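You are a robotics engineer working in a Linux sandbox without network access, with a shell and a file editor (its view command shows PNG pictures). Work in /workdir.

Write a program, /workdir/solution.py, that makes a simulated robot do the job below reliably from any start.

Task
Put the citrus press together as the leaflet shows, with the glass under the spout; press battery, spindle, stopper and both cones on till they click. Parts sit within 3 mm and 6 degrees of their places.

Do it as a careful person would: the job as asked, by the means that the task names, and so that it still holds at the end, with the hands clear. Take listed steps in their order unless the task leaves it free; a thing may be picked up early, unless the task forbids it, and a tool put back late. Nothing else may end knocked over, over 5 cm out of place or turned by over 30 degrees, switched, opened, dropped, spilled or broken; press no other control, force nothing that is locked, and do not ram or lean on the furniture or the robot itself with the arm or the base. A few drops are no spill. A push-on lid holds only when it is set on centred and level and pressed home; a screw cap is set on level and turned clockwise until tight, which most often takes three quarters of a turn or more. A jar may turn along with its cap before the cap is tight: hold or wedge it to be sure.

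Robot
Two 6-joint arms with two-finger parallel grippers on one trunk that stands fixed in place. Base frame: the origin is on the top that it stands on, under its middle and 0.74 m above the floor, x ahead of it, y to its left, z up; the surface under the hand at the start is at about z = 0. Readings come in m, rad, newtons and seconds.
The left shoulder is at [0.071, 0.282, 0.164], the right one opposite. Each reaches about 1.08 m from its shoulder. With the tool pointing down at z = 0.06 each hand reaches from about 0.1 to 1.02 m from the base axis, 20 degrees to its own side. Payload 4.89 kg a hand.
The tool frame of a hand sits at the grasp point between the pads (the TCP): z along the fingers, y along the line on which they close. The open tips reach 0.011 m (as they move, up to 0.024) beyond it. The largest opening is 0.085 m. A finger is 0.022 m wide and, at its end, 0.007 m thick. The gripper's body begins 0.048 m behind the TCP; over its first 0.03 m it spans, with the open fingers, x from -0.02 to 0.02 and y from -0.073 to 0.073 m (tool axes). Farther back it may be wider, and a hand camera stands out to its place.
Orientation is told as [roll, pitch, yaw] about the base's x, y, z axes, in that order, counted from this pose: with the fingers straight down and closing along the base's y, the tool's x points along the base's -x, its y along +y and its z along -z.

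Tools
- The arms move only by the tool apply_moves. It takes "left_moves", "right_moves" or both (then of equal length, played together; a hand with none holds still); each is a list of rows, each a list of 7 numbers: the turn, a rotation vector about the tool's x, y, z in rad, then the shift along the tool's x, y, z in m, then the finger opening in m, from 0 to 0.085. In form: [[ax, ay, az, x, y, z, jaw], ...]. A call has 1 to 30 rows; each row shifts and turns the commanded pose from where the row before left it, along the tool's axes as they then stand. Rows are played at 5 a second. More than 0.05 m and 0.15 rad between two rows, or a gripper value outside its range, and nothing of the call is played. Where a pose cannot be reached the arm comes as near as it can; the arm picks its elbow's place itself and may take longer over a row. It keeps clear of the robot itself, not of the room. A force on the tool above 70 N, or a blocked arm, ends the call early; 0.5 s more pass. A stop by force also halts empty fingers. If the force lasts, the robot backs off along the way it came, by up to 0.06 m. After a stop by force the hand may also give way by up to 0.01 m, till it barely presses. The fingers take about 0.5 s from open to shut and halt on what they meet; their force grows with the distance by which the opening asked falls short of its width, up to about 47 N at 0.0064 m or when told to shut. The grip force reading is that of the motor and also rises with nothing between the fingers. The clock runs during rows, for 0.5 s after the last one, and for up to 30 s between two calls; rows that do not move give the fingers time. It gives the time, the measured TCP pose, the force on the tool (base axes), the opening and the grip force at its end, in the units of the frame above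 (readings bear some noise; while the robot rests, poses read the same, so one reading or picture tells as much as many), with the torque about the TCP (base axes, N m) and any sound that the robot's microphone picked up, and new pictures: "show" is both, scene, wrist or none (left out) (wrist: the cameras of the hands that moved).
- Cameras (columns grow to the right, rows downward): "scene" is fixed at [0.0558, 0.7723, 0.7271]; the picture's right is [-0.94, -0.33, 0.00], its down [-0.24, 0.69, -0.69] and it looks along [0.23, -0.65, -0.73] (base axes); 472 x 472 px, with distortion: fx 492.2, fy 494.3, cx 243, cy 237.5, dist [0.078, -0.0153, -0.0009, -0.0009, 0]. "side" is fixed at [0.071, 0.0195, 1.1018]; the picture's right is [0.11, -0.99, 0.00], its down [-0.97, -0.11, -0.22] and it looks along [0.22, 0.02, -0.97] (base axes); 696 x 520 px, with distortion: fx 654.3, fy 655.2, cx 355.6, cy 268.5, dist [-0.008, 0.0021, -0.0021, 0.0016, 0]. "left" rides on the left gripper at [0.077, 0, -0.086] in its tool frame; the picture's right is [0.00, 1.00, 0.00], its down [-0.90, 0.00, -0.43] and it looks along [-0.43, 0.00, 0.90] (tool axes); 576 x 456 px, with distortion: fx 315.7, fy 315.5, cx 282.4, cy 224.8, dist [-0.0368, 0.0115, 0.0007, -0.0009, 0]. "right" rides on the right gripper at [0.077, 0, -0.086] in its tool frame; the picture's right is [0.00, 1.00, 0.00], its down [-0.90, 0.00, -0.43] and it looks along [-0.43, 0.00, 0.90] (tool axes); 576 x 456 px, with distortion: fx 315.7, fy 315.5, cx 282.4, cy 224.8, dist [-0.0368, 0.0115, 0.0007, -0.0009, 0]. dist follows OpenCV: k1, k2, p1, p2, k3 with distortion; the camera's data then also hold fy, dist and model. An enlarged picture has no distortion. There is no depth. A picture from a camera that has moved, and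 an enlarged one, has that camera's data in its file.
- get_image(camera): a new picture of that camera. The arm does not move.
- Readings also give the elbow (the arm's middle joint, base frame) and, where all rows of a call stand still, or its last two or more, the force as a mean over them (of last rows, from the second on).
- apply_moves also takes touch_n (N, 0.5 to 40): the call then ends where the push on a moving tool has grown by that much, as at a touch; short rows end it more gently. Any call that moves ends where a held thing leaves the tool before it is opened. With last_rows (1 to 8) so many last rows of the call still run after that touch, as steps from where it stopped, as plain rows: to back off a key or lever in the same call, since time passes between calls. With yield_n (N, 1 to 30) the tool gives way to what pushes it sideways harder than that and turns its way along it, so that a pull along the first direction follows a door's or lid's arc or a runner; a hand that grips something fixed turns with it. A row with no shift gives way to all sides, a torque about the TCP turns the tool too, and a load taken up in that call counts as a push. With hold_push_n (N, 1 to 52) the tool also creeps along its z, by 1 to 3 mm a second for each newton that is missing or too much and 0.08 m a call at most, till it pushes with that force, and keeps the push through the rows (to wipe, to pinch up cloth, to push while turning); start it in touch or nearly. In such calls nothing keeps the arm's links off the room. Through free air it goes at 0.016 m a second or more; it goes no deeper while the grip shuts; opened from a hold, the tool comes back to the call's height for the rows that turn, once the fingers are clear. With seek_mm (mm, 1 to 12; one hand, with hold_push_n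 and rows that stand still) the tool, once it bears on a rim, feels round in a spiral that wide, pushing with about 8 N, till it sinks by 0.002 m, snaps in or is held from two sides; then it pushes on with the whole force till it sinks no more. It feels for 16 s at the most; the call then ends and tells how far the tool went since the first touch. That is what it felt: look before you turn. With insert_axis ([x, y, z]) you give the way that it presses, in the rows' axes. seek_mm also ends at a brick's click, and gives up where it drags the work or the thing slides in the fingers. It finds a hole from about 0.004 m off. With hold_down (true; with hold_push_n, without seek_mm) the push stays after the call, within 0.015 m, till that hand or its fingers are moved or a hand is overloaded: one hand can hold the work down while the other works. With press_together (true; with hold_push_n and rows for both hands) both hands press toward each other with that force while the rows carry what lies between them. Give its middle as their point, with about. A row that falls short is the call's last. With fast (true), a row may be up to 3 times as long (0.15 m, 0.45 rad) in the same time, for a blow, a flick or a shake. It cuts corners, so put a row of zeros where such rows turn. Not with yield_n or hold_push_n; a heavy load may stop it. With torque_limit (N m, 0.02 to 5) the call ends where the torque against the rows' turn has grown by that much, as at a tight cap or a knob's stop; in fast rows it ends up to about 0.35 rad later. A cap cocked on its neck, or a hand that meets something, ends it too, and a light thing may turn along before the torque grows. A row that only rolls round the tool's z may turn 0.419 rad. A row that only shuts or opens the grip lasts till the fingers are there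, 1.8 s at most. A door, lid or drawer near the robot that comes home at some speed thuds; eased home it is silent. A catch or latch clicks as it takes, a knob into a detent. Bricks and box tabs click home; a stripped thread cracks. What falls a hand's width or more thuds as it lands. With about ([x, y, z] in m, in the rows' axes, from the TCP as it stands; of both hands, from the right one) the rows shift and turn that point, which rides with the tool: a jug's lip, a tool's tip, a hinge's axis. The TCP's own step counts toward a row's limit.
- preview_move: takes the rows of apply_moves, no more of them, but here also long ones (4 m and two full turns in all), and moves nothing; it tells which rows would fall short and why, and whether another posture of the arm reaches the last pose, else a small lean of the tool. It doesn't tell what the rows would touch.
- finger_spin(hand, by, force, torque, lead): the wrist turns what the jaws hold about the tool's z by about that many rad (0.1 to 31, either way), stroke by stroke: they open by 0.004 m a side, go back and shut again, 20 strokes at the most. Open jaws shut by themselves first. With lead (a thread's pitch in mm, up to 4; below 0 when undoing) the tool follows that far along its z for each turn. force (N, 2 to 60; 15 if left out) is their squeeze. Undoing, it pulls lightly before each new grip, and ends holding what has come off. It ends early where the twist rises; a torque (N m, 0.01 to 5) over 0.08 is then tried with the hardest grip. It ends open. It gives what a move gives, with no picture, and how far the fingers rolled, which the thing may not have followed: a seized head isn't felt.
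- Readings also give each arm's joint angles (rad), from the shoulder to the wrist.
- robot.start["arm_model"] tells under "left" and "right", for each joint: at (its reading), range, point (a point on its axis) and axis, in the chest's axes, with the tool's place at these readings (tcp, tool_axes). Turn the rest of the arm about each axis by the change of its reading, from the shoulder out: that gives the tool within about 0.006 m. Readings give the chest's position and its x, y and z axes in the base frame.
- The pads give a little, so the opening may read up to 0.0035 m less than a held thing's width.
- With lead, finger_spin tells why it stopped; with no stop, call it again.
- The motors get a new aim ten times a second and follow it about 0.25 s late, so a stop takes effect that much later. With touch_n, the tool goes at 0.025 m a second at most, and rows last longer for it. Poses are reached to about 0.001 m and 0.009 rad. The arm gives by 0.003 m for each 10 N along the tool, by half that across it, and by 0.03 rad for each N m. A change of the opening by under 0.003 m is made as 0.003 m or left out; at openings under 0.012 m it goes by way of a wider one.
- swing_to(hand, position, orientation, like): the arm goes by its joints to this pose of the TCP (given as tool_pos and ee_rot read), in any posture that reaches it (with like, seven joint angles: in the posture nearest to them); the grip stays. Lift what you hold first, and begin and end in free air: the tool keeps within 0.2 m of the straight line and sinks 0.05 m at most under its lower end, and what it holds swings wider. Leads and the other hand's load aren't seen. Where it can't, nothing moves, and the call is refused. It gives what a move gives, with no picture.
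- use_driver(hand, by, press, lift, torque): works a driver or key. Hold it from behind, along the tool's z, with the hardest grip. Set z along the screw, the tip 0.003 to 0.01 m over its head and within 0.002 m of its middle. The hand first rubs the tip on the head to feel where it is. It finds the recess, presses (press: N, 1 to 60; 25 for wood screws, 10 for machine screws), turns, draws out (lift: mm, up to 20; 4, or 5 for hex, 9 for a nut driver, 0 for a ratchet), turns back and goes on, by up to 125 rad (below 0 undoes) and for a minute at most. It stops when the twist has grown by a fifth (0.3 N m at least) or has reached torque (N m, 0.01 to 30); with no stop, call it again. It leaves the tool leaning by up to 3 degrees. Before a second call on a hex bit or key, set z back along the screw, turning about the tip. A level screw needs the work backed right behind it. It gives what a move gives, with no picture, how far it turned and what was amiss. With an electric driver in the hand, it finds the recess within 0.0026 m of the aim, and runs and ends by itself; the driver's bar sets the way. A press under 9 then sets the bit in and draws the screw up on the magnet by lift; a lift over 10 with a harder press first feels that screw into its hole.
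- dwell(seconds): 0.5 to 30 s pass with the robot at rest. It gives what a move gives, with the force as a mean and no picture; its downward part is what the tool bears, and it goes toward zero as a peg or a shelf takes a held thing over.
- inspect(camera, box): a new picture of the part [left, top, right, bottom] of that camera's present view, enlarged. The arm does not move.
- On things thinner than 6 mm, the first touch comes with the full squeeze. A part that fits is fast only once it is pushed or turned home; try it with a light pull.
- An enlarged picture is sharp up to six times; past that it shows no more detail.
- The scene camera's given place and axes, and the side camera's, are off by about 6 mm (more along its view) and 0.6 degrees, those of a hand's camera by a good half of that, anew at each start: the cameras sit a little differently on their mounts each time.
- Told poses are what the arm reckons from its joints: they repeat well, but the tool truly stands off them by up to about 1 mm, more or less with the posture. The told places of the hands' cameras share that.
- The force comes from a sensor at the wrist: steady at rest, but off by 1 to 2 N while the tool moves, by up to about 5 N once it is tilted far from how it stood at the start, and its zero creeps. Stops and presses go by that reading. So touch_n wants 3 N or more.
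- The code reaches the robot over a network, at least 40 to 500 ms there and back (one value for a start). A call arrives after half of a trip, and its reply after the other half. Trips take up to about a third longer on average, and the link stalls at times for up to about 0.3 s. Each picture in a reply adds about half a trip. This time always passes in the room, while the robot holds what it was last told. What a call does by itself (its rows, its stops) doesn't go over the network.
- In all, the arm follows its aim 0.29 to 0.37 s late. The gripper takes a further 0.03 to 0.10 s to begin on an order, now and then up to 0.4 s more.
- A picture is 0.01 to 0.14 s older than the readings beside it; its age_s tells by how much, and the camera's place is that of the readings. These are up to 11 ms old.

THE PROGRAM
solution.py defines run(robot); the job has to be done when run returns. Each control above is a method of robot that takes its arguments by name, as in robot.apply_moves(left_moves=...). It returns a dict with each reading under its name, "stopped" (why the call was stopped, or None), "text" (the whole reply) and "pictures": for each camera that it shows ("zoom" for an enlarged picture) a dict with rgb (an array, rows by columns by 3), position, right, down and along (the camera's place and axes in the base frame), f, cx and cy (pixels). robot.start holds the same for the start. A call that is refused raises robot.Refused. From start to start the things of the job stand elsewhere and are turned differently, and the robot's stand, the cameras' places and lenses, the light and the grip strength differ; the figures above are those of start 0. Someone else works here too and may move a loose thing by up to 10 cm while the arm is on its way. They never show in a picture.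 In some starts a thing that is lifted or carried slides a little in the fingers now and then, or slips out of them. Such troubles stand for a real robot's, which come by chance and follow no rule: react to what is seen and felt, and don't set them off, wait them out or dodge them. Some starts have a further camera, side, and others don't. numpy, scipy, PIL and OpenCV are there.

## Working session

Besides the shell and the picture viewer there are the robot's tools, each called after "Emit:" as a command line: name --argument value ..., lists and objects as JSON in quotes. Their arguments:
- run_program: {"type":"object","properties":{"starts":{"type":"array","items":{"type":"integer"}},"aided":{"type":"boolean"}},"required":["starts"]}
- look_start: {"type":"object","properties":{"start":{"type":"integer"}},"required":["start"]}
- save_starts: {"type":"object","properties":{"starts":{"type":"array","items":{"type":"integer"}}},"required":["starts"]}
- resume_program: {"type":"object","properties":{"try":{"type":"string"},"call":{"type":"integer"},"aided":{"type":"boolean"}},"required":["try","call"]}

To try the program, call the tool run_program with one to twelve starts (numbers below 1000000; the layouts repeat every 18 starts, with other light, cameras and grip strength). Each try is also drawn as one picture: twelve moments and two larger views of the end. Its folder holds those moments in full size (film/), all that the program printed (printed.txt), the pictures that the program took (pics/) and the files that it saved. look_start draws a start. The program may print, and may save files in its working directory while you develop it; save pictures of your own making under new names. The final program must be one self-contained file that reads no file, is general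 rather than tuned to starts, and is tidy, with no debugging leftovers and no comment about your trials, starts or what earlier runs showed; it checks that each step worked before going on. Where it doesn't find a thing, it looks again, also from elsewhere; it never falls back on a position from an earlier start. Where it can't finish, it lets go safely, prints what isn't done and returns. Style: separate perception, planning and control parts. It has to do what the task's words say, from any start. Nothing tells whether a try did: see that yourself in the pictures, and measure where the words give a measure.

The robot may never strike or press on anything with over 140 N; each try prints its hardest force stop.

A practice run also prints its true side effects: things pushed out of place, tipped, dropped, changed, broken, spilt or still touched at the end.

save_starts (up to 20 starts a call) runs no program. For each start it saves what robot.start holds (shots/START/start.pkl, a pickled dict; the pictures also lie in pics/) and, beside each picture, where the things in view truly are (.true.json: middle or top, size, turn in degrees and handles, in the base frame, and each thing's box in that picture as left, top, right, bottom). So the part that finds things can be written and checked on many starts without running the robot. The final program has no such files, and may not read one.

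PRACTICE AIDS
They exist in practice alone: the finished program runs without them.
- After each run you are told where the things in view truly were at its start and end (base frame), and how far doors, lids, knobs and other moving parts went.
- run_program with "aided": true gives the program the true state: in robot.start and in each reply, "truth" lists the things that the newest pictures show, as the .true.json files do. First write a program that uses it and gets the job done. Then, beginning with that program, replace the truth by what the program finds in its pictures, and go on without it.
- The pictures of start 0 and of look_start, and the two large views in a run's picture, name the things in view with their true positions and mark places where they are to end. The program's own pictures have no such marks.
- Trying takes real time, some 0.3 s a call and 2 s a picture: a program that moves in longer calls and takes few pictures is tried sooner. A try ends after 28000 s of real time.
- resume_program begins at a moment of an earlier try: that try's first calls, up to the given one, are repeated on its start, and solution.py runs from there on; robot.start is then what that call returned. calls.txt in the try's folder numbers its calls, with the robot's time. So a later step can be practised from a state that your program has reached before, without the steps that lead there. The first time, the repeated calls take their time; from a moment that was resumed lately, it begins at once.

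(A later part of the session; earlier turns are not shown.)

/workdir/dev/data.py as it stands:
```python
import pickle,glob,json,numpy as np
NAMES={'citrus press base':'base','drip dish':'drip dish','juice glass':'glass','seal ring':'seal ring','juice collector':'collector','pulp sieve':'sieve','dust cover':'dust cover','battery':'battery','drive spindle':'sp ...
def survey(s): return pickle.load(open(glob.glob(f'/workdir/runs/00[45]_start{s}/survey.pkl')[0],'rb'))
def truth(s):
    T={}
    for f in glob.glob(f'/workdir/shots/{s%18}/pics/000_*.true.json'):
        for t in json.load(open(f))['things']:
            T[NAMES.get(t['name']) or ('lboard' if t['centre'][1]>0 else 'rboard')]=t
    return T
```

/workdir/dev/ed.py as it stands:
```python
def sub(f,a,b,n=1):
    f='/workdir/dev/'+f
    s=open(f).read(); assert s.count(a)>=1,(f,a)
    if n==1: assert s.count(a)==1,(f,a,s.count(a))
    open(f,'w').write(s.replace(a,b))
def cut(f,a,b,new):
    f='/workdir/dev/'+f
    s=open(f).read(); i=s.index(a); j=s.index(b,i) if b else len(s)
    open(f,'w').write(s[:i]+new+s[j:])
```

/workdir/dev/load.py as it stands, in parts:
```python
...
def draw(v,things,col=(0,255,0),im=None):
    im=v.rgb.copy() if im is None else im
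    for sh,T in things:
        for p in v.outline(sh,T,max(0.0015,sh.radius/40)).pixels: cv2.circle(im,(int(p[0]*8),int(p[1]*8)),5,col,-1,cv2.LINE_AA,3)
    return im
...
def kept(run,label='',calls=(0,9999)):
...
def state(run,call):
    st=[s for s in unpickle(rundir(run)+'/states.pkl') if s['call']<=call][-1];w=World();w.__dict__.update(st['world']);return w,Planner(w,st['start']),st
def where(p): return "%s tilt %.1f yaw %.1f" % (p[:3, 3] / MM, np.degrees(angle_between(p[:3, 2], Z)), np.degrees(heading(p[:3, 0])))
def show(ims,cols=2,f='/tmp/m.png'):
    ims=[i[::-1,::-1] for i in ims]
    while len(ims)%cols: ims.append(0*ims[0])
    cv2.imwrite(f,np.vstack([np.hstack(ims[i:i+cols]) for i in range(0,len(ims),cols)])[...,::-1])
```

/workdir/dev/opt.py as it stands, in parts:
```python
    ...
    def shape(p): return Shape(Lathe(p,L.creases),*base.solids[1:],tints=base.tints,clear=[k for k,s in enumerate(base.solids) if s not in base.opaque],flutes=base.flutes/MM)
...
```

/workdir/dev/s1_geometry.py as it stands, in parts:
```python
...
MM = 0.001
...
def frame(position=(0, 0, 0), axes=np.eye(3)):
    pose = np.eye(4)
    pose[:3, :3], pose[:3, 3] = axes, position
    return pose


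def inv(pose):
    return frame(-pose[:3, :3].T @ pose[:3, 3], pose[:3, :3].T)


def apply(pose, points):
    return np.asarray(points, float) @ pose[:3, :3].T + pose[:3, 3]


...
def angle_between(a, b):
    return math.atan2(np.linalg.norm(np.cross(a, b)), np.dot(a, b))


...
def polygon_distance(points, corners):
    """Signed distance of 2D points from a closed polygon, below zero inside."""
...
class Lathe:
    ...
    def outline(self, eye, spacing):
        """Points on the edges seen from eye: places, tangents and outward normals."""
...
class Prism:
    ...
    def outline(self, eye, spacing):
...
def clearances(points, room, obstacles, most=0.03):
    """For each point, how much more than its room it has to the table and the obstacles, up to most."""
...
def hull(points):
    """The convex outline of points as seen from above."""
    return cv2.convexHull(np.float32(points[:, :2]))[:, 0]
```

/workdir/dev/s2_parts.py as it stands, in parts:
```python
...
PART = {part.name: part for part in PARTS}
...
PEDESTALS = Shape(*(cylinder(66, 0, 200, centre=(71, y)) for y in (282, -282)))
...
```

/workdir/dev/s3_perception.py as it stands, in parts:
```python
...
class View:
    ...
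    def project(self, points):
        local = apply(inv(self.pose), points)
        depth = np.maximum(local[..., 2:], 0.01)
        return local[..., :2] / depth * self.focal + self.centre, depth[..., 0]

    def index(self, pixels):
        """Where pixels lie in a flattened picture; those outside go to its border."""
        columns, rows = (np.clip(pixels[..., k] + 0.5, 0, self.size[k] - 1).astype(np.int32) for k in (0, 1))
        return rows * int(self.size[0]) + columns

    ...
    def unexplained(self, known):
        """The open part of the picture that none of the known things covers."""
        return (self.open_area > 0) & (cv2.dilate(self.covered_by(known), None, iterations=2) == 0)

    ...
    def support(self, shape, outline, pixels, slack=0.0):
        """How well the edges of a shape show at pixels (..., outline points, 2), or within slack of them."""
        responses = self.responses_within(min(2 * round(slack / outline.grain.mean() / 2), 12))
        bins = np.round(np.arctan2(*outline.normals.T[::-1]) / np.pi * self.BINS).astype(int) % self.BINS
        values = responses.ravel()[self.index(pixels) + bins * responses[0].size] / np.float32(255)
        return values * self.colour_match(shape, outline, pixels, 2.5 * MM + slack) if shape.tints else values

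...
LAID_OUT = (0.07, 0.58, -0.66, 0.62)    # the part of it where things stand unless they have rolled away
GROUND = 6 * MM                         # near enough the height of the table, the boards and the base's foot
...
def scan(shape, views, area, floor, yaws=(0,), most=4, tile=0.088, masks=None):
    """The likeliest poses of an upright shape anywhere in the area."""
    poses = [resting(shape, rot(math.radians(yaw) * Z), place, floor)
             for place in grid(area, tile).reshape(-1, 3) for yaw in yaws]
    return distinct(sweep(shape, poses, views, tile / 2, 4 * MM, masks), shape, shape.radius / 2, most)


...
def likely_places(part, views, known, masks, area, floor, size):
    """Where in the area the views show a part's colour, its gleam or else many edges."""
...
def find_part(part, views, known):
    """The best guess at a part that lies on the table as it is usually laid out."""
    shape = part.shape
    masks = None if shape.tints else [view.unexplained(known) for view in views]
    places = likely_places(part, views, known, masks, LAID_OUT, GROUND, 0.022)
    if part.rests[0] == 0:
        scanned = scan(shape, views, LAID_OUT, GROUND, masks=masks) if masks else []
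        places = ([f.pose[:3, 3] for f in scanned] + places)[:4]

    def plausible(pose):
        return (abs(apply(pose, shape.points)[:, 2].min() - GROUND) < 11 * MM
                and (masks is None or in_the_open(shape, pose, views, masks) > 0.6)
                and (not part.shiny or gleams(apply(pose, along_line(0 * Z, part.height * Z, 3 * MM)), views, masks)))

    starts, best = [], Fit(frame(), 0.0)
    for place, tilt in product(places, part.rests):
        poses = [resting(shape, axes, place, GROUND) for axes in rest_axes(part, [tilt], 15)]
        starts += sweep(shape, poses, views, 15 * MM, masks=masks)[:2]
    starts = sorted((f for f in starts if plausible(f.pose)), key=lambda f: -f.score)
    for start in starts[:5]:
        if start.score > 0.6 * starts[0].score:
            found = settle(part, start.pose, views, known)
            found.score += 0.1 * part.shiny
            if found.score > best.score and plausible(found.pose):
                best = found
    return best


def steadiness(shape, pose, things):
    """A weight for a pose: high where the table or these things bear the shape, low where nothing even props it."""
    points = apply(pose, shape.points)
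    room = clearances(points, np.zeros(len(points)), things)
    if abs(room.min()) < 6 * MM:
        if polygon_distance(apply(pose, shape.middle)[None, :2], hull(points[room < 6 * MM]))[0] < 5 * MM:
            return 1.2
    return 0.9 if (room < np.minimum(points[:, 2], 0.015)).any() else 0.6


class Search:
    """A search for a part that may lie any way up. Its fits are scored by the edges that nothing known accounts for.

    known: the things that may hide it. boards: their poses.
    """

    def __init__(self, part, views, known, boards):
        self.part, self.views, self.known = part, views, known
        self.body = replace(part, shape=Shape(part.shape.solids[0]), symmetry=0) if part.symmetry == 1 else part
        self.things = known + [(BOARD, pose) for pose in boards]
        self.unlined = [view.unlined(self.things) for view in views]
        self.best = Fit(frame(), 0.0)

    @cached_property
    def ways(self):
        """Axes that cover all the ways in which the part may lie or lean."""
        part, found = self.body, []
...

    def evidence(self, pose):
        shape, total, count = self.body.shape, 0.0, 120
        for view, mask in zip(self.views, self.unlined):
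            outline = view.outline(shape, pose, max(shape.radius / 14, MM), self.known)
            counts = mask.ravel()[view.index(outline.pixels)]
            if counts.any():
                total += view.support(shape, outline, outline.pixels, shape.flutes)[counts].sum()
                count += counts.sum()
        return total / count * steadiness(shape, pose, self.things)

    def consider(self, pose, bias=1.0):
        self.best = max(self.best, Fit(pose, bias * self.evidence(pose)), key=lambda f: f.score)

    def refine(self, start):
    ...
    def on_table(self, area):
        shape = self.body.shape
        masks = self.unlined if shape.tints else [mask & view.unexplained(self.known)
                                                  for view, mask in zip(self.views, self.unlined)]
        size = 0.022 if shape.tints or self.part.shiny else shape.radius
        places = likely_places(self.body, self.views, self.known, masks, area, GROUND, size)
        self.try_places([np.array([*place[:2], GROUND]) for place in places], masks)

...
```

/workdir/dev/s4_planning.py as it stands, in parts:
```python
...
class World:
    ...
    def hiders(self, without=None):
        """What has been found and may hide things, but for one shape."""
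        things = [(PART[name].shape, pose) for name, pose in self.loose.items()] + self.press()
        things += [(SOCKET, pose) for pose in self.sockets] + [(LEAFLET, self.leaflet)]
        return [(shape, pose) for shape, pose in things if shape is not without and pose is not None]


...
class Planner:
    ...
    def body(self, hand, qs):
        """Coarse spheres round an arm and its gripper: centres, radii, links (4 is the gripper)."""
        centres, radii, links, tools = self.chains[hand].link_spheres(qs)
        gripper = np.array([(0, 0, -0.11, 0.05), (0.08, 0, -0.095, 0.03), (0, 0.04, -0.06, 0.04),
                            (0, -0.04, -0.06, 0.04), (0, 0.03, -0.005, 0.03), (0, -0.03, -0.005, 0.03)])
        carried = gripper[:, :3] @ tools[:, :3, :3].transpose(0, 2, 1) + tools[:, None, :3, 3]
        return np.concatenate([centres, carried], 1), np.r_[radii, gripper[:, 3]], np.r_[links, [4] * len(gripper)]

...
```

```bash
cd /workdir; cat > dev/g1.py <<'E'
from load import *
import copy
run=sys.argv[1]
K=kept(run,'survey')[0];V=K['views'];w,pl,st=state(run,K['call'])
T=truth(int(run.split('start')[1]))['glass'];print(T['centre'],T)
p=PART['glass'];bad=w.loose.pop('glass');known=w.hiders()
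masks=[v.unexplained(known) for v in V]
print('places',np.array(likely_places(p,V,known,masks,LAID_OUT,GROUND,0.022))/MM)
print('scan',[(round(f.score,2),where(f.pose)) for f in scan(p.shape,V,LAID_OUT,GROUND,masks=masks)])
f=find_part(p,V,known);print(f.score,where(f.pose))
S=Search(p,V,known+[(PEDESTALS,frame())],w.boards)
c=S.consider;S.consider=lambda pose,b=1:(print('   %.2f'%S.evidence(pose),steadiness(S.body.shape,pose,S.things),where(pose),apply(pose,p.shape.points)[:,2].min()/MM),c(pose,b))
S.consider(f.pose,1.1);S.on_table(LAID_OUT)
ims=[]
for m in (np.array(T['centre']),apply(bad,p.shape.middle)):
  vs=sorted(V,key=lambda v:np.linalg.norm(v.project(m)[0]-v.size/2))[:4]
  for v in vs:
    c=np.clip(v.project(m)[0],80,v.size-80).astype(int)
    ims.append(cv2.resize(draw(v,[(p.shape,f.pose),(p.shape,bad)])[c[1]-80:c[1]+80,c[0]-80:c[0]+80],None,fx=2,fy=2))
show(ims,4)
E
dev/r g1.py 042_start112
```

```text
[0.427, -0.462, 0.042] {'name': 'juice glass', 'centre': [0.427, -0.462, 0.042], 'size': [0.056, 0.055, 0.072], 'yaw': 32.0, 'tilt': 18, 'foot_top_z': [-0.004, 0.088]}
places [[413.5  94.5  17. ]
 [110.5 472.5  17. ]
 [410.5 202.5  17. ]
 [173.5 340.5  17. ]
 [338.5  64.5  17. ]
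 [ 71.5 514.5  17. ]
 [332.5 349.5  17. ]
 [293.5 349.5  17. ]]
scan [(np.float64(0.2), '[370. 140.   6.] tilt 0.0 yaw 0.0'), (np.float64(0.19), '[398. 272.   6.] tilt 0.0 yaw 0.0'), (np.float64(0.18), '[158. 296.   6.] tilt 0.0 yaw 0.0'), (np.float64(0.18), '[ 434. -464.    6.] tilt 0.0 yaw 0.0')]
0.3162521421909332 [ 415.98 -462.16    8.69] tilt 17.3 yaw 0.1
   0.41 1.2 [ 415.98 -462.16    8.69] tilt 17.3 yaw 0.1 0.9446342221146736
   0.34 1.2 [128.81 382.1   77.17] tilt 142.8 yaw -61.0 3.368423583607963
   0.32 1.2 [249.58 630.49  78.93] tilt 144.7 yaw 90.0 4.44226109084607
   0.49 1.2 [160.68 630.47  79.03] tilt 144.7 yaw 90.0 4.547119169676261
   0.15 0.6 [134.77 381.57  24.98] tilt 56.9 yaw 132.3 3.263018559337853
   0.33 1.2 [109.76 414.07   7.91] tilt 28.5 yaw -59.4 -4.465047592099142
   0.14 0.6 [148.64 391.92  28.63] tilt 59.1 yaw 154.2 6.321332279138968
   0.29 1.2 [157.36 583.12  17.53] tilt 35.5 yaw 90.0 2.4352543794152886
   0.29 1.2 [249.5  580.85  19.07] tilt 35.5 yaw 90.0 3.97223978178113
   0.31 1.2 [ 63.17 418.68  26.01] tilt 88.5 yaw 24.7 0.023535686035362074
   0.12 0.6 [292.96 569.53  66.15] tilt 118.3 yaw -73.6 7.809725624436416
```

View /tmp/m.png

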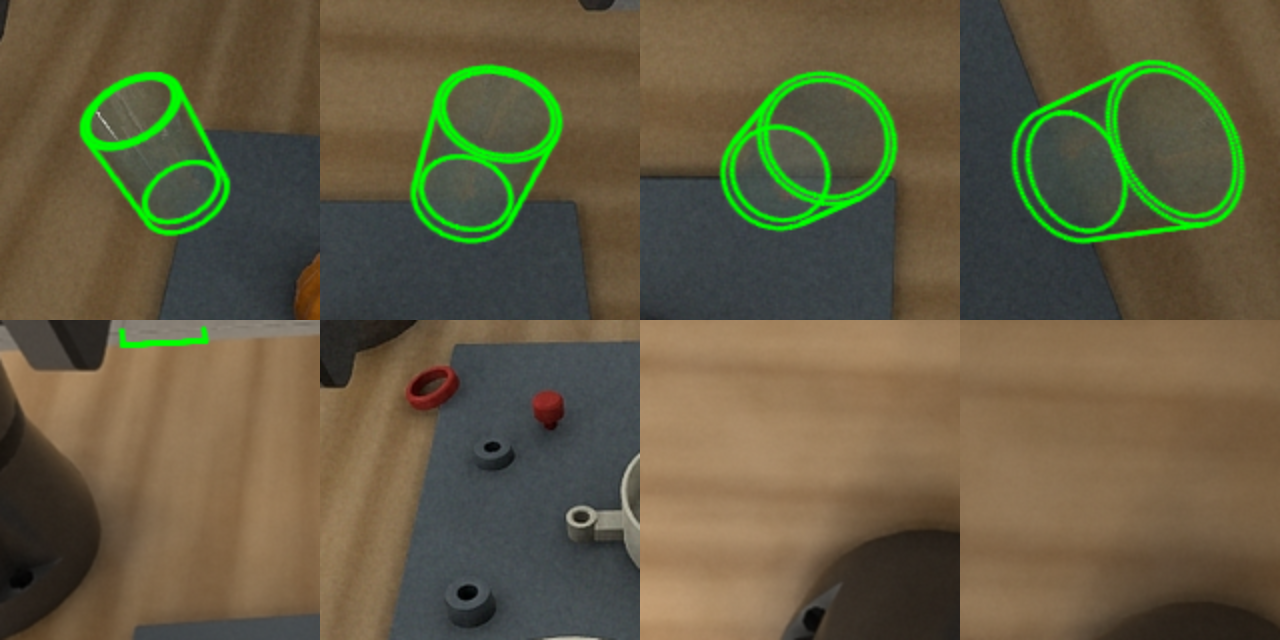

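```bash
cd /workdir; sed -n 1,300p dev/s4_planning.py
```

```text
# ======================================================================================
# Planning: what is where, free paths, grasps
# ======================================================================================

PARKED = np.array([0.0, -0.25, 1.15, 0.9, np.pi / 2, 0.0])
STAND = Shape(box((-115, 70), (-55, 55), (0, 130)), box((-75, 5), (-18, 18), (130, 300)),
              box((-120, -35), (-18, 18), (300, 480)), box((-175, -75), (-18, 18), (480, 720)),
              box((-270, -50), (-100, 100), (720, 950)))


class World:
    """What is known of the table: the press, the loose parts and whatever else is in the way."""

    def __init__(self):
        self.current = False            # whether all this may still be trusted
        self.base = None
        self.loose = {}                 # name: pose in the robot's frame
        self.fitted = {}                # name: pose in the base's frame
        self.boards, self.sockets = [], []
        self.leaflet = None
        self.shunned = []               # hands and tool poses at which something went wrong
        self.caution = 0.0              # more room for the arms to keep from themselves, after they have balked
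        self.right_end, self.left_end, self.far_end = -0.58, 0.68, 0.68

    @property
    def next_part(self):
        return next((part for part in PARTS if part.name not in self.fitted), None)

    def note(self, part, pose):
        """Take down where a part was found, which may be about in its seat."""
        if part is self.next_part and misplacement(part, inv(self.base) @ pose)[0] < 8 * MM:
            self.fitted[part.name] = inv(self.base) @ pose
        else:
            self.loose[part.name] = pose

    def floors(self, part):
        """The middles of the raised or walled floors that a part may fall onto."""
        top = max([100] + [PART[name].seat[2] + 3 for name in ("collector", "sieve") if name in self.fitted])
        on_base = [(0, 0, top), (0, 0, top + 12), (100, 0, 21 if "glass" in self.fitted else 14)]
        bowls = [name for name in ("collector", "sieve") if name in self.loose and name != part.name]
        return [*apply(self.base, np.array(on_base) * MM), *(apply(self.loose[name], 6 * MM * Z) for name in bowls)]

    def press(self):
        """The base and what has been put on it, as shapes with their poses."""
        if self.base is None:
            return []
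        return [(BASE, self.base)] + [(PART[n].shape, self.base @ p) for n, p in self.fitted.items()]

    def fixtures(self):
        things = [(STAND, frame())] + [(BOARD, p) for p in self.boards] + [(SOCKET, p) for p in self.sockets]
        if self.leaflet is None:
            return things + [(Shape(box((440, 750), (-600, 600), (0, 270))), frame())]
        return things + [(LEAFLET, self.leaflet)]

    def grounded(self, part, pose):
        """A measured pose, moved up or down a little so that the part touches what it lies on."""
        points = apply(pose, part.shape.points)
        heights = points[:, 2].copy()
        for board in self.boards:
            heights -= BOARD_TOP * (polygon_distance(apply(inv(board), points)[:, :2], BOARD.solids[0].plan) < -MM)
        return shifted(pose, -np.clip(heights.min(), -3 * MM, 3 * MM) * Z) if heights.min() < 6 * MM else pose

    def obstacles(self, without=None):
        """All that is in the way, but for one shape."""
        things = self.fixtures() + [(PART[name].shape, pose) for name, pose in self.loose.items()]
        things += self.press() or [(Shape(box((100, 500), (-600, 600), (0, 120))), frame())]
        return [(shape, pose) for shape, pose in things if shape is not without]

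    def hiders(self, without=None):
        """What has been found and may hide things, but for one shape."""
        things = [(PART[name].shape, pose) for name, pose in self.loose.items()] + self.press()
        things += [(SOCKET, pose) for pose in self.sockets] + [(LEAFLET, self.leaflet)]
        return [(shape, pose) for shape, pose in things if shape is not without and pose is not None]


@dataclass
class Transfer:
    """A way for one hand to take a part and bring it to its seat, or to a rest on the table."""
    cost: float
    hand: str
    grip: Grip
    opening: float
    pick: np.ndarray                    # tool poses
    place: np.ndarray
    rest: np.ndarray = None             # the part's pose there, unless it goes to its seat


@dataclass
class Load:
    """A part in a hand."""
    part: Part
    transfer: Transfer
    in_tool: np.ndarray                 # how it lies in the tool now
    grasped: np.ndarray                 # how it lay when it was taken
    planned: np.ndarray                 # how it was to lie for the transfer; None once that is void

    @property
    def as_planned(self):
        if self.planned is None:
            return False
        middle = self.part.shape.middle
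        shift = np.linalg.norm(apply(self.in_tool, middle) - apply(self.planned, middle))
        return shift < 3 * MM and angle_between(self.in_tool[:3, 2], self.planned[:3, 2]) < math.radians(6)


class Planner:
    def __init__(self, world, start):
        self.world = world
        self.chains = {hand: Chain(hand, start) for hand in HANDS}
        self.random = np.random.default_rng(0)

    def hand_slack(self, tools, opening, obstacles, load=None, most=0.03):
        """For each tool pose, the spare room of the gripper and its load; below zero they touch."""
        spheres = hand_spheres(opening)
        centres, room = spheres[:, :3], spheres[:, 3] + spheres[:, 4]
        if load is not None:
            centres = np.r_[centres, apply(load.in_tool, load.part.shape.points)]
            room = np.r_[room, np.zeros(len(load.part.shape.points))]
        tools = np.reshape(tools, (-1, 4, 4))
        points = centres @ tools[:, :3, :3].transpose(0, 2, 1) + tools[:, None, :3, 3]
        slack = clearances(points.reshape(-1, 3), np.tile(room, len(tools)), obstacles, most)
        return slack.reshape(len(tools), -1).min(1)

    def body(self, hand, qs):
        """Coarse spheres round an arm and its gripper: centres, radii, links (4 is the gripper)."""
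        centres, radii, links, tools = self.chains[hand].link_spheres(qs)
        gripper = np.array([(0, 0, -0.11, 0.05), (0.08, 0, -0.095, 0.03), (0, 0.04, -0.06, 0.04),
                            (0, -0.04, -0.06, 0.04), (0, 0.03, -0.005, 0.03), (0, -0.03, -0.005, 0.03)])
        carried = gripper[:, :3] @ tools[:, :3, :3].transpose(0, 2, 1) + tools[:, None, :3, 3]
        return np.concatenate([centres, carried], 1), np.r_[radii, gripper[:, 3]], np.r_[links, [4] * len(gripper)]

    def arm_slack(self, hand, qs, obstacles, other=PARKED):
        """For each posture, the spare room of the links: to things, walls, themselves and the other arm."""
        qs = np.atleast_2d(qs)
        valid = ~np.isnan(qs[:, 0])
        result = np.full(len(qs), -1.0)
        if not valid.any():
            return result
        centres, radii, links = self.body(hand, qs[valid])
        count = len(centres)

        def apart(a, ra, b, rb):
            distances = np.linalg.norm(a[:, :, None] - b[:, None], axis=3) - ra[:, None] - rb
            return distances.reshape(count, -1).min(1)

        outer = (links > 0) & (links < 4)
        things = clearances(centres[:, outer].reshape(-1, 3), np.tile(radii[outer] + 0.008, count), obstacles)
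        walls = np.minimum.reduce([centres[..., 1] - self.world.right_end, self.world.left_end - centres[..., 1],
                                   self.world.far_end - centres[..., 0]]) - radii
        theirs, their_radii, _ = self.body(other_hand(hand), other)
        own = np.minimum.reduce([
            apart(centres, radii, theirs, their_radii) - 0.05,
            apart(centres[:, links >= 2], radii[links >= 2], centres[:, links == 0], radii[links == 0]) - 0.026,
            apart(centres[:, links == 4], radii[links == 4], centres[:, links == 1], radii[links == 1]) - 0.026])
        result[valid] = np.minimum.reduce([things.reshape(count, -1).min(1), walls.min(1), own - self.world.caution])
        return result

    def route(self, hand, start, goal, opening, load=None, other=PARKED):
        """Postures to pass on a free way from start to goal, or None."""
        chain = self.chains[hand]
        obstacles = self.world.obstacles()

        def slack(qs):
            return np.minimum(self.hand_slack(chain.forward(qs), opening, obstacles, load) - 0.015,
                              self.arm_slack(hand, qs, obstacles, other))

        ends = chain.forward([start, goal])[:, :3, 3]
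        tight = np.minimum(slack(np.array([start, goal])), 0) - 0.001

        def free(a, b):
            qs = np.linspace(a, b, 2 + int(np.abs(b - a) @ [30, 30, 22, 14, 10, 5]))
            away = np.linalg.norm(chain.forward(qs)[:, None, :3, 3] - ends, axis=2)
            allowed = np.minimum(tight * np.clip(1.5 - away / 0.12, 0, 1), 0).min(1)
            return bool((slack(qs) >= allowed).all())

        if free(start, goal):
            return [goal]
        poses = chain.forward([start, goal, (start + goal) / 2])
        vias = [*chain.inverse([raised(poses, rise * Z) for rise in (0.06, 0.12, 0.2)] + [backed(poses, 0.1)]),
                PARKED, np.r_[start[:3], goal[3:]], np.r_[goal[:3], start[3:]]]
        for spread in (0.35, 0.25, 0.6):
            strays = start + (goal - start) * self.random.random((50, 1)) + self.random.normal(0, spread, (50, 6))
            vias += list(np.clip(strays, chain.low, chain.high))
        vias = [q for q in vias if not np.isnan(q[0])]
        vias[:60] = sorted(vias[:60], key=lambda q: np.linalg.norm(q - start) + np.linalg.norm(q - goal))
        trees = [[start]], [[goal]]             # the free ways found so far, from either end
        for via in (q for q in vias if slack(q[None])[0] >= 0.004):
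            nearest = [tree[:1] + sorted(tree[1:], key=lambda way: effort(way[-1], via))[:3] for tree in trees]
            there, back = (next((way + [via] for way in ways if free(way[-1], via)), None) for ways in nearest)
            if there and back:
                return there[1:] + back[-2::-1]
            for tree, way in zip(trees, (there, back)):
                tree += [way] if way else []
        return None

    def posture_slack(self, hand, tools, obstacles, other=PARKED):
        """Joint angles for tool poses, and the spare room of the links in each."""
        qs = self.chains[hand].inverse(tools)
        return qs, self.arm_slack(hand, qs, obstacles, other)

    def viewpoints(self, hand, now, shape, pose, count, distance, hiders):
        """Free tool poses, near each other, from which the camera sees a shape from different sides."""
        middle = apply(pose, shape.middle)
        tools = np.array([looking_at(middle, *np.radians([azimuth, elevation]), distance)
                          for azimuth in range(0, 360, 20) for elevation in (42, 55, 70, 85)])
        obstacles = self.world.obstacles()
        qs, slack = self.posture_slack(hand, tools, obstacles)
        free = np.flatnonzero((slack > 0.005) & (self.hand_slack(tools, JAW_MAX, obstacles) > 0.018))
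        eyes = (tools @ CAMERA_MOUNT)[:, :3, 3]
        points = apply(pose, shape.points[::7])
        hidden = np.zeros(len(tools))
        for other, at in hiders:
            if np.linalg.norm(apply(at, other.middle) - middle) < other.radius + 0.12:
                local = apply(inv(at), points)
                hidden[free] += [other.hides(local, apply(inv(at), eyes[k])).mean() for k in free]
        rays, chosen = unit(eyes - middle), []
        while len(chosen) < count and len(free):
            alike = np.max([rays[free] @ rays[k] for k in chosen] + [np.full(len(free), 0.6)], 0)
            costs = effort(now, qs[free]) + 8 * hidden[free] + 12 * alike + 2 * np.abs(rays[free, 2] - 0.8)
            chosen.append(free[costs.argmin()])
            now, free = qs[chosen[-1]], free[free != chosen[-1]]
        return list(tools[chosen])


def effort(a, b):
    """How much of a move lies between postures."""
    return np.abs(b - a) @ [1.0, 1.0, 0.8, 0.5, 0.5, 0.3]


def other_hand(hand):
    return HANDS[1 - HANDS.index(hand)]


def nearer_hand(pose):
    return HANDS[int(pose[1, 3] < 0)]


def looking_at(target, azimuth, elevation, distance):
    """The tool pose whose camera sees the target clear of the fingers, from this side and height."""
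    along = -(math.cos(elevation) * (math.cos(azimuth) * X + math.sin(azimuth) * Y) + math.sin(elevation) * Z)
    right = math.sin(azimuth) * X - math.cos(azimuth) * Y
    axes = np.stack([right, np.cross(along, right), along], 1) @ rot([-0.22, 0, 0])
    return frame(target - distance * along, axes) @ inv(CAMERA_MOUNT)


APPROACH = 0.045                        # the straight run of the fingers to a part and away from it
RISE = 0.022                            # how far a part is first lifted straight up
LIFT = 0.06


@dataclass(frozen=True, eq=False)
class Grasps:
    """Grasps of a part from one direction that differ in how far the fingers reach."""
    grip: Grip
    tools: np.ndarray                   # the tool's poses in the part's frame
    costs: np.ndarray

    @property
    def lean(self):
        """0 for fingers straight down the part's axis, 1 for fingers across it."""
        return 1 + self.tools[0, 2, 2]


@cache
def grasps_of(part):
    """The grasps of a part, up to its symmetry."""
    found = []
    for grip in part.grips:
        centre, half = (grip.low + grip.high) / 2, (grip.high - grip.low) / 2
        line = np.outer(np.linspace(-half, half, 40), Z)
        spheres = hand_spheres((grip.width + 4.5) * MM)
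        walls, room = grip.shell or part.shape, spheres[:, 3] + spheres[:, 4]
        for azimuth, side, pitch in product(grip.azimuths or (0,), (1, -1) if grip.wall else (0,), grip.pitches):
            y = rot(math.radians(azimuth) * Z) @ X
            z = rot(math.radians(pitch) * y) @ -Z
            x = np.cross(y, z)
            across, asides = abs(x[2]), {round(aside * x[2], 3) for aside in grip.asides}
            deepest, options = half * abs(z[2]) + 8 * across - grip.short, []
            for aside, depth in product(asides, np.arange(deepest, -8, -1.0 - half / 20)):
                covered = (line @ z < depth - 2.5 * across ** 4) & (np.abs(line @ x - aside) < 11)
                contact, bite = 2 * half * covered.mean(), depth + half * abs(z[2])
                tips = (centre * Z + side * grip.wall * y + depth * z + aside * x) * MM
                tool = frame(tips - tip_reach(grip.width * MM) * z, np.stack([x, y, z], 1))
                if contact > min(0.9 * half, 7) and (walls.distance(apply(tool, spheres[:, :3])) > room).all():
                    firmness = min(contact / min(2 * half, 16), bite / 6, 1)
                    options.append((tool, grip.cost + 4 * (1 - firmness) + 0.02 * (deepest - depth)))
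            if options:
                found.append(Grasps(grip, *map(np.array, zip(*options))))
    return sorted(found, key=lambda grasps: grasps.costs.min() + 3 * grasps.lean)


def alike_poses(part, pose, step=15):
    """The poses in which a part looks as it does in this one."""
    if part.turns_over and pose[2, 2] < 0:
        pose = pose @ frame(part.height * Z, DOWN)
    if not part.symmetry:
        pose = pose @ frame(axes=rot(heading(pose[2, :3]) * Z))
    return pose @ np.array([frame(axes=rot(math.radians(angle) * Z))
```

```bash
cd /workdir; cat dev/s5_control.py; cat dev/fl.py
```

```text
# ======================================================================================
# Control: the arms with their grippers and cameras
# ======================================================================================

class Setback(Exception):
    """A step didn't go as planned; it may be tried again."""


class Arm:
    ROW_SHIFT, ROW_TURN = 0.048, 0.145

    def __init__(self, robot, hand, chain):
        self.robot, self.hand, self.chain = robot, hand, chain
        self.mount, self.lens = Mount(), robot.start["pictures"][hand]
        self.picture_size = np.array(self.lens["rgb"].shape[1::-1], float)
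        self.jaw, self.load = JAW_MAX, None
        self.heard_click = False
        self.note(robot.start)
        self.aim = self.pose

    def note(self, reply):
        turn = Rotation.from_euler("xyz", reply[f"{self.hand}_ee_rot"]).as_matrix()
        self.pose = frame(reply[f"{self.hand}_tool_pos"], turn @ DOWN)
        self.joints = np.delete(np.array(reply[f"{self.hand}_joint angles"], float), 2)
        self.force = np.array(reply[f"{self.hand}_force"], float)
        self.opening, self.squeeze = reply[f"{self.hand}_opening"], reply[f"{self.hand}_grip_force"]
        self.heard_click |= any(word in str(reply.get("heard")) for word in ("snap", "click"))
        return reply

    def play(self, poses, **options):
        """Command a run of tool poses, one a row. Returns why it was stopped, or None."""
        for first in range(0, len(poses), 30):
            stretch = [self.aim, *poses[first:first + 30]]
            steps = [inv(a) @ b for a, b in zip(stretch, stretch[1:])]
            rows = [[*rotvec(step[:3, :3]).tolist(), *step[:3, 3].tolist(), float(self.jaw)] for step in steps]
            reply = self.note(self.robot.apply_moves(**{f"{self.hand}_moves": rows}, **options))
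            self.aim = stretch[-1]
            trace(self, rows, options, reply)  # DEV
            if "left the tool" in str(reply["stopped"]):
                self.load = None
            distance, angle = gap(self.aim, self.pose)
            if reply["stopped"] or distance > 0.02 or angle > 0.1:
                self.aim = self.pose
                return reply["stopped"] or "the arm fell short"
        return None

    def line(self, goal, step=ROW_SHIFT, **options):
        distance, angle = gap(self.aim, goal)
        count = max(1, math.ceil(distance / step), math.ceil(angle / self.ROW_TURN))
        return self.play([between(self.aim, goal, (k + 1) / count) for k in range(count)], **options)

    def feel(self, goal, force=6.0, step=5 * MM):
        """Go straight to goal, slowly, and stop at a touch."""
        return self.line(goal, step, touch_n=force)

    def push_down(self, force, **options):
        """Bear straight down with a force, from a touch."""
        return self.play([self.aim] * 4, hold_push_n=force, insert_axis=(-self.aim[2, :3]).tolist(), **options)

    def follow(self, postures, goal):
        """Go through postures by the joints and end at the tool pose goal."""
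        corners = [self.joints, *postures]
        fine = self.chain.forward(np.concatenate([np.linspace(a, b, 2 + int(np.abs(b - a).max() / 0.008))
                                                  for a, b in zip(corners, corners[1:])]))
        poses = [self.aim]
        for last, pose in zip(fine, [*fine[1:], goal]):
            distance, angle = gap(poses[-1], pose)
            if distance > self.ROW_SHIFT or angle > self.ROW_TURN:
                poses.append(last)
        return self.play(poses[1:] + [goal])

    def set_jaw(self, opening):
        self.jaw = min(max(opening, 0.0), JAW_MAX)
        return self.play([self.aim] * 2)

    def rest(self):
        """Stand still until the readings are steady."""
        self.play([self.aim] * 2)
        self.aim = self.pose

    def above(self, pose):
        return self.pose[2, 3] - pose[2, 3]

    def grips(self, grip):
        """Whether the fingers bear on something as wide as this grip."""
        return self.squeeze > 6 and self.opening > 1.5 * MM and abs(self.opening - grip.width * MM) < 4.5 * MM

    def picture(self, low, high, masked):
        """An enlarged picture that holds the pixels from low to high."""
        span = self.picture_size * max(((high - low) / self.picture_size).max(), 0.25)
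        corner = np.clip((low + high - span) / 2, 0, self.picture_size - span)
        reply = self.robot.inspect(camera=self.hand, box=[int(v) for v in (*corner, *(corner + span))])
        return View(reply["pictures"]["zoom"], self.mount, self.pose, masked)

    def look_wide(self):
        """A picture of all that the fingers leave open."""
        self.rest()
        masked = [(finger_shape(self.opening), self.pose)]
        if self.load:
            masked.append((self.load.part.shape, self.pose @ self.load.in_tool))
        return self.picture(self.picture_size * [0.16, 0], self.picture_size * [0.83, 0.667], masked)

    def look(self, points, fingers_masked=True):
        """A picture that just holds these points."""
        self.rest()
        local = apply(inv(self.pose @ self.mount.pose), points)
        pixels = local[:, :2] / np.maximum(local[:, 2:], 0.02) * self.lens["f"] + [self.lens["cx"], self.lens["cy"]]
        low, high = np.clip([pixels.min(0) - 22, pixels.max(0) + 22], 0, self.picture_size)
        return self.picture(low, high, [(finger_shape(self.opening), self.pose)] * fingers_masked)


class Rig:
    """Both arms, and their moves through free air. One works while the other is parked."""

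    def __init__(self, robot, world):
        self.planner = Planner(world, robot.start)
        self.arms = {hand: Arm(robot, hand, self.planner.chains[hand]) for hand in HANDS}

    @property
    def loaded(self):
        """The arm that holds a part, or None."""
        return next((arm for arm in self.arms.values() if arm.load), None)

    def go(self, arm, goal, opening=None):
        """Move to a tool pose. Empty fingers that are to have another opening there travel with the narrower one."""
        other, changes = self.arms[other_hand(arm.hand)], opening is not None and not arm.load
        if changes and opening < arm.jaw:
            arm.set_jaw(opening)
        posture = arm.chain.inverse(goal)[0]
        route = None if np.isnan(posture[0]) else self.planner.route(
            arm.hand, arm.joints, posture, arm.opening, arm.load, other.joints)
        if route is None:
            raise Setback("there is no free way for the arm")
        stop = arm.follow(route, goal)
        if stop:
            self.planner.world.caution = min(self.planner.world.caution + 0.01, 0.03)
            raise Setback(stop)
        if changes and opening > arm.jaw:
            arm.set_jaw(opening)

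    def unfold(self):
        """Take both arms from where they start, high over the table, to their parking places."""
        for arm in self.arms.values():
            arm.line(shifted(arm.pose, 0.1 * Z))
        for arm in self.arms.values():
            arm.follow([PARKED], arm.chain.forward(PARKED)[0])

    def park(self, arm):
        if effort(arm.joints, PARKED) > 0.1:
            self.go(arm, arm.chain.forward(PARKED)[0])

    def take_turn(self, hand):
        self.park(self.arms[other_hand(hand)])
        return self.arms[hand]
from load import *
F=pickle.load(open('/workdir/dev/falls.pkl','rb'))
def case(i):
    o=F[i];V=[]
    for d in o['views']:
        m=Mount();m.pose=d['mount']
        V.append(View(dict(rgb=cv2.imdecode(d['png'],1),f=d['f'],cx=d['c'][0],cy=d['c'][1]),m,d['tool'],[]));V[-1].open_area=cv2.imdecode(d['open'],0)
    w=World();w.__dict__.update(o['st']['world']);return PART[o['name']],V,w,o['st']['last'][1],o
def lab(im,t):
    im=(255*(im/255.)**0.8).astype(np.uint8)[::-1,::-1].copy();cv2.putText(im,t,(4,16),0,0.55,(255,255,0),1,cv2.LINE_AA);return im[::-1,::-1]
```

```bash
cd /workdir; cat > dev/g2.py <<'E'
from load import *
run='042_start112'
K=kept(run,'survey')[0];V=K['views'];w,pl,st=state(run,K['call'])
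p=PART['glass'];bad=w.loose.pop('glass');known=w.hiders()
f=find_part(p,V,known)
S=Search(p,V,known+[(PEDESTALS,frame())],w.boards)
for pose in (bad,f.pose):
    for view,mask in zip(V,S.unlined):
        o=view.outline(p.shape,pose,max(p.shape.radius/14,MM),S.known)
        c=mask.ravel()[view.index(o.pixels)]
        if c.any(): print(len(c),c.sum(),view.support(p.shape,o,o.pixels)[c].mean().round(2), len(p.shape.outline(apply(inv(pose),view.pose[:3,3]),max(p.shape.radius/14,MM))[0]))
    print()
E
dev/r g2.py; grep -n "def clearances" -A28 dev/s1_geometry.py; grep -n "def hull" -A8 dev/s1_geometry.py;  grep -n "def polygon_distance" -A14 dev/s1_geometry.py; grep -n "class Shape" -A50 dev/s1_geometry.py
```

```text
108 108 0.85 214

212 200 0.4 212
211 199 0.34 211
213 197 0.38 213
210 196 0.46 210

295:def clearances(points, room, obstacles, most=0.03):
296-    """For each point, how much more than its room it has to the table and the obstacles, up to most."""
297-    slack = np.minimum(points[:, 2] - room, most)
298-    low, high = points.min(0) - room.max() - most, points.max(0) + room.max() + most
299-    for shape, pose in obstacles:
300-        middle = apply(pose, shape.middle)
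301-        if np.linalg.norm(middle - np.clip(middle, low, high)) < shape.radius:
302-            local = apply(inv(pose), points)
303-            near = np.flatnonzero(np.maximum(shape.low - local, local - shape.high).max(1) < room + most)
304-            if len(near):
305-                slack[near] = np.minimum(slack[near], shape.distance(local[near]) - room[near])
306-    return slack
307-
308-
309-def hull(points):
310-    """The convex outline of points as seen from above."""
311-    return cv2.convexHull(np.float32(points[:, :2]))[:, 0]
309:def hull(points):
310-    """The convex outline of points as seen from above."""
311-    return cv2.convexHull(np.float32(points[:, :2]))[:, 0]
100:def polygon_distance(points, corners):
101-    """Signed distance of 2D points from a closed polygon, below zero inside."""
102-    sides = np.roll(corners, -1, 0) - corners
103-    rel = points[:, None] - corners
104-    share = np.clip((rel * sides).sum(2) / np.maximum((sides ** 2).sum(1), 1e-12), 0, 1)
105-    distance = np.sqrt(((rel - share[..., None] * sides) ** 2).sum(2).min(1))
106-    straddles = (rel[..., 1] < 0) != (rel[..., 1] < sides[:, 1])
107-    beside = (rel[..., 0] * sides[:, 1] - rel[..., 1] * sides[:, 0]) * sides[:, 1] < 0
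108-    return np.where((straddles & beside).sum(1) % 2 == 1, -distance, distance)
109-
110-
111-class Lathe:
112-    """A solid of revolution about z.
113-
114-    profile: its (radius, height) corners in mm, counter-clockwise. creases: the corners that
262:class Shape:
263-    """A union of solids in a frame of its own.
264-
265-    tints: the colours of its first solids. clear: the solids that hide nothing. flutes: how far
266-    its true outline wavers about theirs (mm).
267-    """
268-
269-    def __init__(self, *solids, tints=(), clear=(), flutes=0.0):
270-        self.solids, self.tints, self.flutes = solids, tints, flutes * MM
271-        self.opaque = [solid for k, solid in enumerate(solids) if k not in clear]
272-        self.points = np.concatenate([s.corners() for s in solids])
273-        self.low, self.high = self.points.min(0), self.points.max(0)
274-        self.middle = (self.low + self.high) / 2
275-        self.radius = np.linalg.norm(self.points - self.middle, axis=1).max()
276-
277-    def outline(self, eye, spacing):
278-        """Points on the visible edges: places, tangents, outward normals and the solid of each."""
279-        pieces = [solid.outline(eye, spacing) for solid in self.solids]
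280-        owners = np.repeat(np.arange(len(pieces)), [len(piece[0]) for piece in pieces])
281-        places, tangents, normals = (np.concatenate(a) for a in zip(*pieces))
282-        keep = ~self.hides(places + 0.2 * MM * normals, eye)
283-        return places[keep], tangents[keep], normals[keep], owners[keep]
284-
285-    def hides(self, points, eye):
286-        hidden = np.zeros(len(points), bool)
287-        for solid in self.opaque:
288-            hidden |= solid.hides(points, eye)
289-        return hidden
290-
291-    def distance(self, points):
292-        return np.min([s.distance(points) for s in self.solids], 0)
293-
294-
295-def clearances(points, room, obstacles, most=0.03):
296-    """For each point, how much more than its room it has to the table and the obstacles, up to most."""
297-    slack = np.minimum(points[:, 2] - room, most)
298-    low, high = points.min(0) - room.max() - most, points.max(0) + room.max() + most
299-    for shape, pose in obstacles:
300-        middle = apply(pose, shape.middle)
301-        if np.linalg.norm(middle - np.clip(middle, low, high)) < shape.radius:
302-            local = apply(inv(pose), points)
303-            near = np.flatnonzero(np.maximum(shape.low - local, local - shape.high).max(1) < room + most)
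304-            if len(near):
305-                slack[near] = np.minimum(slack[near], shape.distance(local[near]) - room[near])
306-    return slack
307-
308-
309-def hull(points):
310-    """The convex outline of points as seen from above."""
311-    return cv2.convexHull(np.float32(points[:, :2]))[:, 0]
```

```bash
cd /workdir; grep -h -E "^ *[0-9]+ +[0-9]+ (glass|dust cover|spindle|drip dish|sieve|collector) 0\.[0-9]+ \[" runs/03[19]_start*/log.txt runs/04[02]_start*/log.txt | awk '$1<50' | awk '{n=$3; s=$4; if ($3=="dust"||$3=="drip"){s=$5}; a[n]=a[n]" "s} END{for(k in a) print k, a[k]}'
```

```text
sieve  0.66 0.66 0.66 0.69 0.66 0.64 0.68 0.66 0.68 0.64 0.65 0.72 0.62 0.71 0.67 0.73 0.65 0.57 0.66 0.63 0.72 0.59 0.55 0.62 0.62 0.71 0.68 0.70 0.68 0.66
spindle  0.42 0.40 0.45 0.43 0.46 0.56 0.58 0.47 0.52 0.44 0.37 0.35 0.48 0.42 0.47 0.51 0.51 0.48 0.39 0.47 0.43 0.50 0.44 0.44 0.60 0.46 0.45 0.43 0.38 0.44
drip  0.54 0.63 0.62 0.64 0.60 0.58 0.57 0.63 0.64 0.62 0.66 0.67 0.56 0.66 0.64 0.57 0.52 0.63 0.61 0.62 0.54 0.58 0.62 0.56 0.64 0.62 0.53 0.61 0.63 0.62
glass  0.50 0.45 0.46 0.45 0.45 0.61 0.49 0.64 0.53 0.58 0.45 0.47 0.51 0.47 0.62 0.42 0.45 0.55 0.43 0.57 0.55 0.44 0.49 0.48 0.56 0.56 0.39 0.35 0.49 0.39
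dust  0.65 0.59 0.72 0.73 0.69 0.72 0.68 0.72 0.71 0.73 0.65 0.69 0.66 0.64 0.72 0.70 0.62 0.68 0.59 0.67 0.68 0.65 0.63 0.67 0.78 0.75 0.52 0.66 0.54 0.78
collector  0.61 0.70 0.66 0.69 0.69 0.73 0.70 0.76 0.78 0.70 0.77 0.80 0.70 0.80 0.77 0.77 0.70 0.63 0.76 0.71 0.73 0.70 0.68 0.72 0.69 0.71 0.72 0.76 0.79 0.72
```

```bash
cd /workdir; cp -r dev /tmp/dev_backup_0650 2>/dev/null; cat > /tmp/e1.py <<'E'
from ed import *
f='s3_perception.py'
cut(f,'def steadiness(','class Search:','''def lies_at(pose, tilts, within):
    """Whether a pose's axis stands within so many degrees of one of these tilts."""
    return any(abs(math.degrees(angle_between(pose[:3, 2], Z)) - tilt) < within for tilt in tilts)


def steadiness(part, pose, things):
    """A weight for a pose: high where the table or these things bear the part, low where nothing even props it."""
    points, middle = apply(pose, part.shape.points), apply(pose, part.shape.middle)
    room = clearances(points, np.zeros(len(points)), things)
    propped = (room < np.minimum(points[:, 2], 0.015)).any()
    borne = abs(room.min()) < 6 * MM and polygon_distance(middle[None, :2], hull(points[room < 6 * MM]))[0] < 5 * MM
    if borne and (propped or lies_at(pose, part.rests + part.upsets, 10)):
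        return 1.2
    return 0.9 if borne or propped else 0.6


''')
sub(f,'''    known: the things that may hide it. boards: their poses.
    """

    def __init__(self, part, views, known, boards):
        self.part, self.views, self.known = part, views, known
''','''    known: the things that may hide it. boards: their poses. refuted: places where a close look didn't find it.
    """

    def __init__(self, part, views, known, boards, refuted=()):
        self.part, self.views, self.known, self.refuted = part, views, known, refuted
''')
cut(f,'    def evidence(self, pose):','    def consider(','''    def evidence(self, pose):
        shape, values = self.body.shape, []
        for view, mask in zip(self.views, self.unlined):
            outline = view.outline(shape, pose, max(shape.radius / 14, MM), self.known)
            counts = mask.ravel()[view.index(outline.pixels)]
            if counts.any():
                values.append(view.support(shape, outline, outline.pixels, shape.flutes)[counts])
        score = sum(map(np.sum, values)) / (sum(map(len, values)) + 120) * steadiness(self.body, pose, self.things)
        middle = apply(pose, shape.middle)
        suspect = len(values) < 2 or any(np.linalg.norm(middle - place) < shape.radius / 2 for place in self.refuted)
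        return score * (0.65 if suspect else 1)

''')
sub(f,'''        scanned = scan(shape, views, LAID_OUT, GROUND, masks=masks) if masks else []
        places = ([f.pose[:3, 3] for f in scanned] + places)[:4]
''','''        scanned = scan(shape, views, LAID_OUT, GROUND, most=8, masks=masks) if masks else []
        places = ([f.pose[:3, 3] for f in scanned] + places)[:8]
''')
E
dev/r /tmp/e1.py; sed -i 's/steadiness(S.body.shape,/steadiness(S.body,/g' dev/gs.py dev/g1.py
cat > dev/g3.py <<'E'
from load import *
# glass candidates in the first surveys of earlier runs
for d in sys.argv[1:]:
    run=os.path.basename(d)
    K=kept(run,'survey')[0];V=K['views'];w,pl,st=state(run,K['call'])
    T=np.array(truth(int(run.split('start')[1]))['glass']['centre'])
    p=PART['glass'];w.loose.pop('glass',None);known=w.hiders()
    masks=[v.unexplained(known) for v in V]
    t0=time.time();sc=scan(p.shape,V,LAID_OUT,GROUND,masks=masks,most=12);t1=time.time()
    ok=[np.linalg.norm(f.pose[:2,3]-T[:2])<0.02 for f in sc]
    f=find_part(p,V,known);t2=time.time()
    print(run,' '.join(('*' if o else '')+'%d'%(100*s.score) for s,o in zip(sc[:7],ok)),'| %.2f'%f.score,'err %.0f'%(np.linalg.norm(apply(f.pose,p.shape.middle)-T)/MM),'%.1f %.1f'%(t1-t0,t2-t1),flush=True)
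E
ls -d runs/03[19]_* runs/04[02]_* > /tmp/runs.txt; wc -l /tmp/runs.txt; (dev/r g3.py $(sed -n '1~2p' /tmp/runs.txt) > /tmp/a.txt & dev/r g3.py $(sed -n '2~2p' /tmp/runs.txt) > /tmp/b.txt; wait); cat /tmp/a.txt /tmp/b.txt | sort
```

```text
30 /tmp/runs.txt
031_start84 *47 25 24 20 18 18 18 | 0.50 err 1 1.0 0.8
031_start85 *40 20 20 20 18 17 17 | 0.45 err 1 1.1 0.9
031_start86 *40 19 17 17 16 16 15 | 0.46 err 1 1.0 0.8
031_start87 *38 26 23 21 19 18 18 | 0.45 err 0 1.0 0.9
031_start88 *37 26 21 21 20 20 19 | 0.45 err 1 1.0 0.9
031_start89 *50 29 25 25 24 23 23 | 0.61 err 1 1.0 0.9
039_start90 *49 28 25 22 21 19 19 | 0.49 err 0 1.0 0.9
039_start91 *58 24 23 22 20 19 18 | 0.64 err 1 1.0 0.8
039_start92 *39 23 21 19 19 19 18 | 0.53 err 0 1.0 0.9
039_start93 *51 26 23 23 23 22 22 | 0.58 err 1 1.0 0.9
039_start94 *28 22 22 20 20 18 18 | 0.45 err 1 1.1 0.9
039_start95 *40 25 24 24 21 21 20 | 0.47 err 1 1.0 1.0
040_start100 *47 22 20 20 18 18 17 | 0.51 err 0 1.1 0.9
040_start101 *37 25 20 20 19 17 17 | 0.47 err 1 1.0 1.0
040_start102 *53 26 21 19 18 18 17 | 0.62 err 1 1.0 0.9
040_start103 *33 21 19 18 18 17 17 | 0.42 err 1 1.0 0.9
040_start104 *40 21 19 18 18 17 17 | 0.45 err 1 1.0 0.9
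040_start105 *45 22 19 19 18 17 17 | 0.55 err 3 1.0 0.9
040_start106 *43 24 23 20 20 19 17 | 0.43 err 1 1.0 0.9
040_start107 *49 23 21 21 21 20 20 | 0.57 err 1 1.0 0.9
040_start96 *48 24 20 19 19 18 18 | 0.55 err 1 1.0 0.8
040_start97 *38 24 23 21 21 19 19 | 0.44 err 1 1.0 0.8
040_start98 *44 20 19 18 15 15 15 | 0.49 err 1 1.0 0.9
040_start99 *47 23 21 20 18 18 17 | 0.48 err 1 1.0 0.8
042_start108 *53 26 24 21 20 19 19 | 0.56 err 0 1.0 0.9
042_start109 *49 25 20 19 18 18 17 | 0.56 err 1 1.0 0.9
042_start110 *35 20 19 17 17 17 16 | 0.39 err 1 1.0 0.9
042_start111 *31 24 20 20 16 16 16 | 0.35 err 1 1.0 1.0
042_start112 20 18 18 *17 16 16 16 | 0.32 err 1 1.0 1.1
042_start113 *34 22 21 19 19 19 18 | 0.39 err 1 1.0 1.0
```

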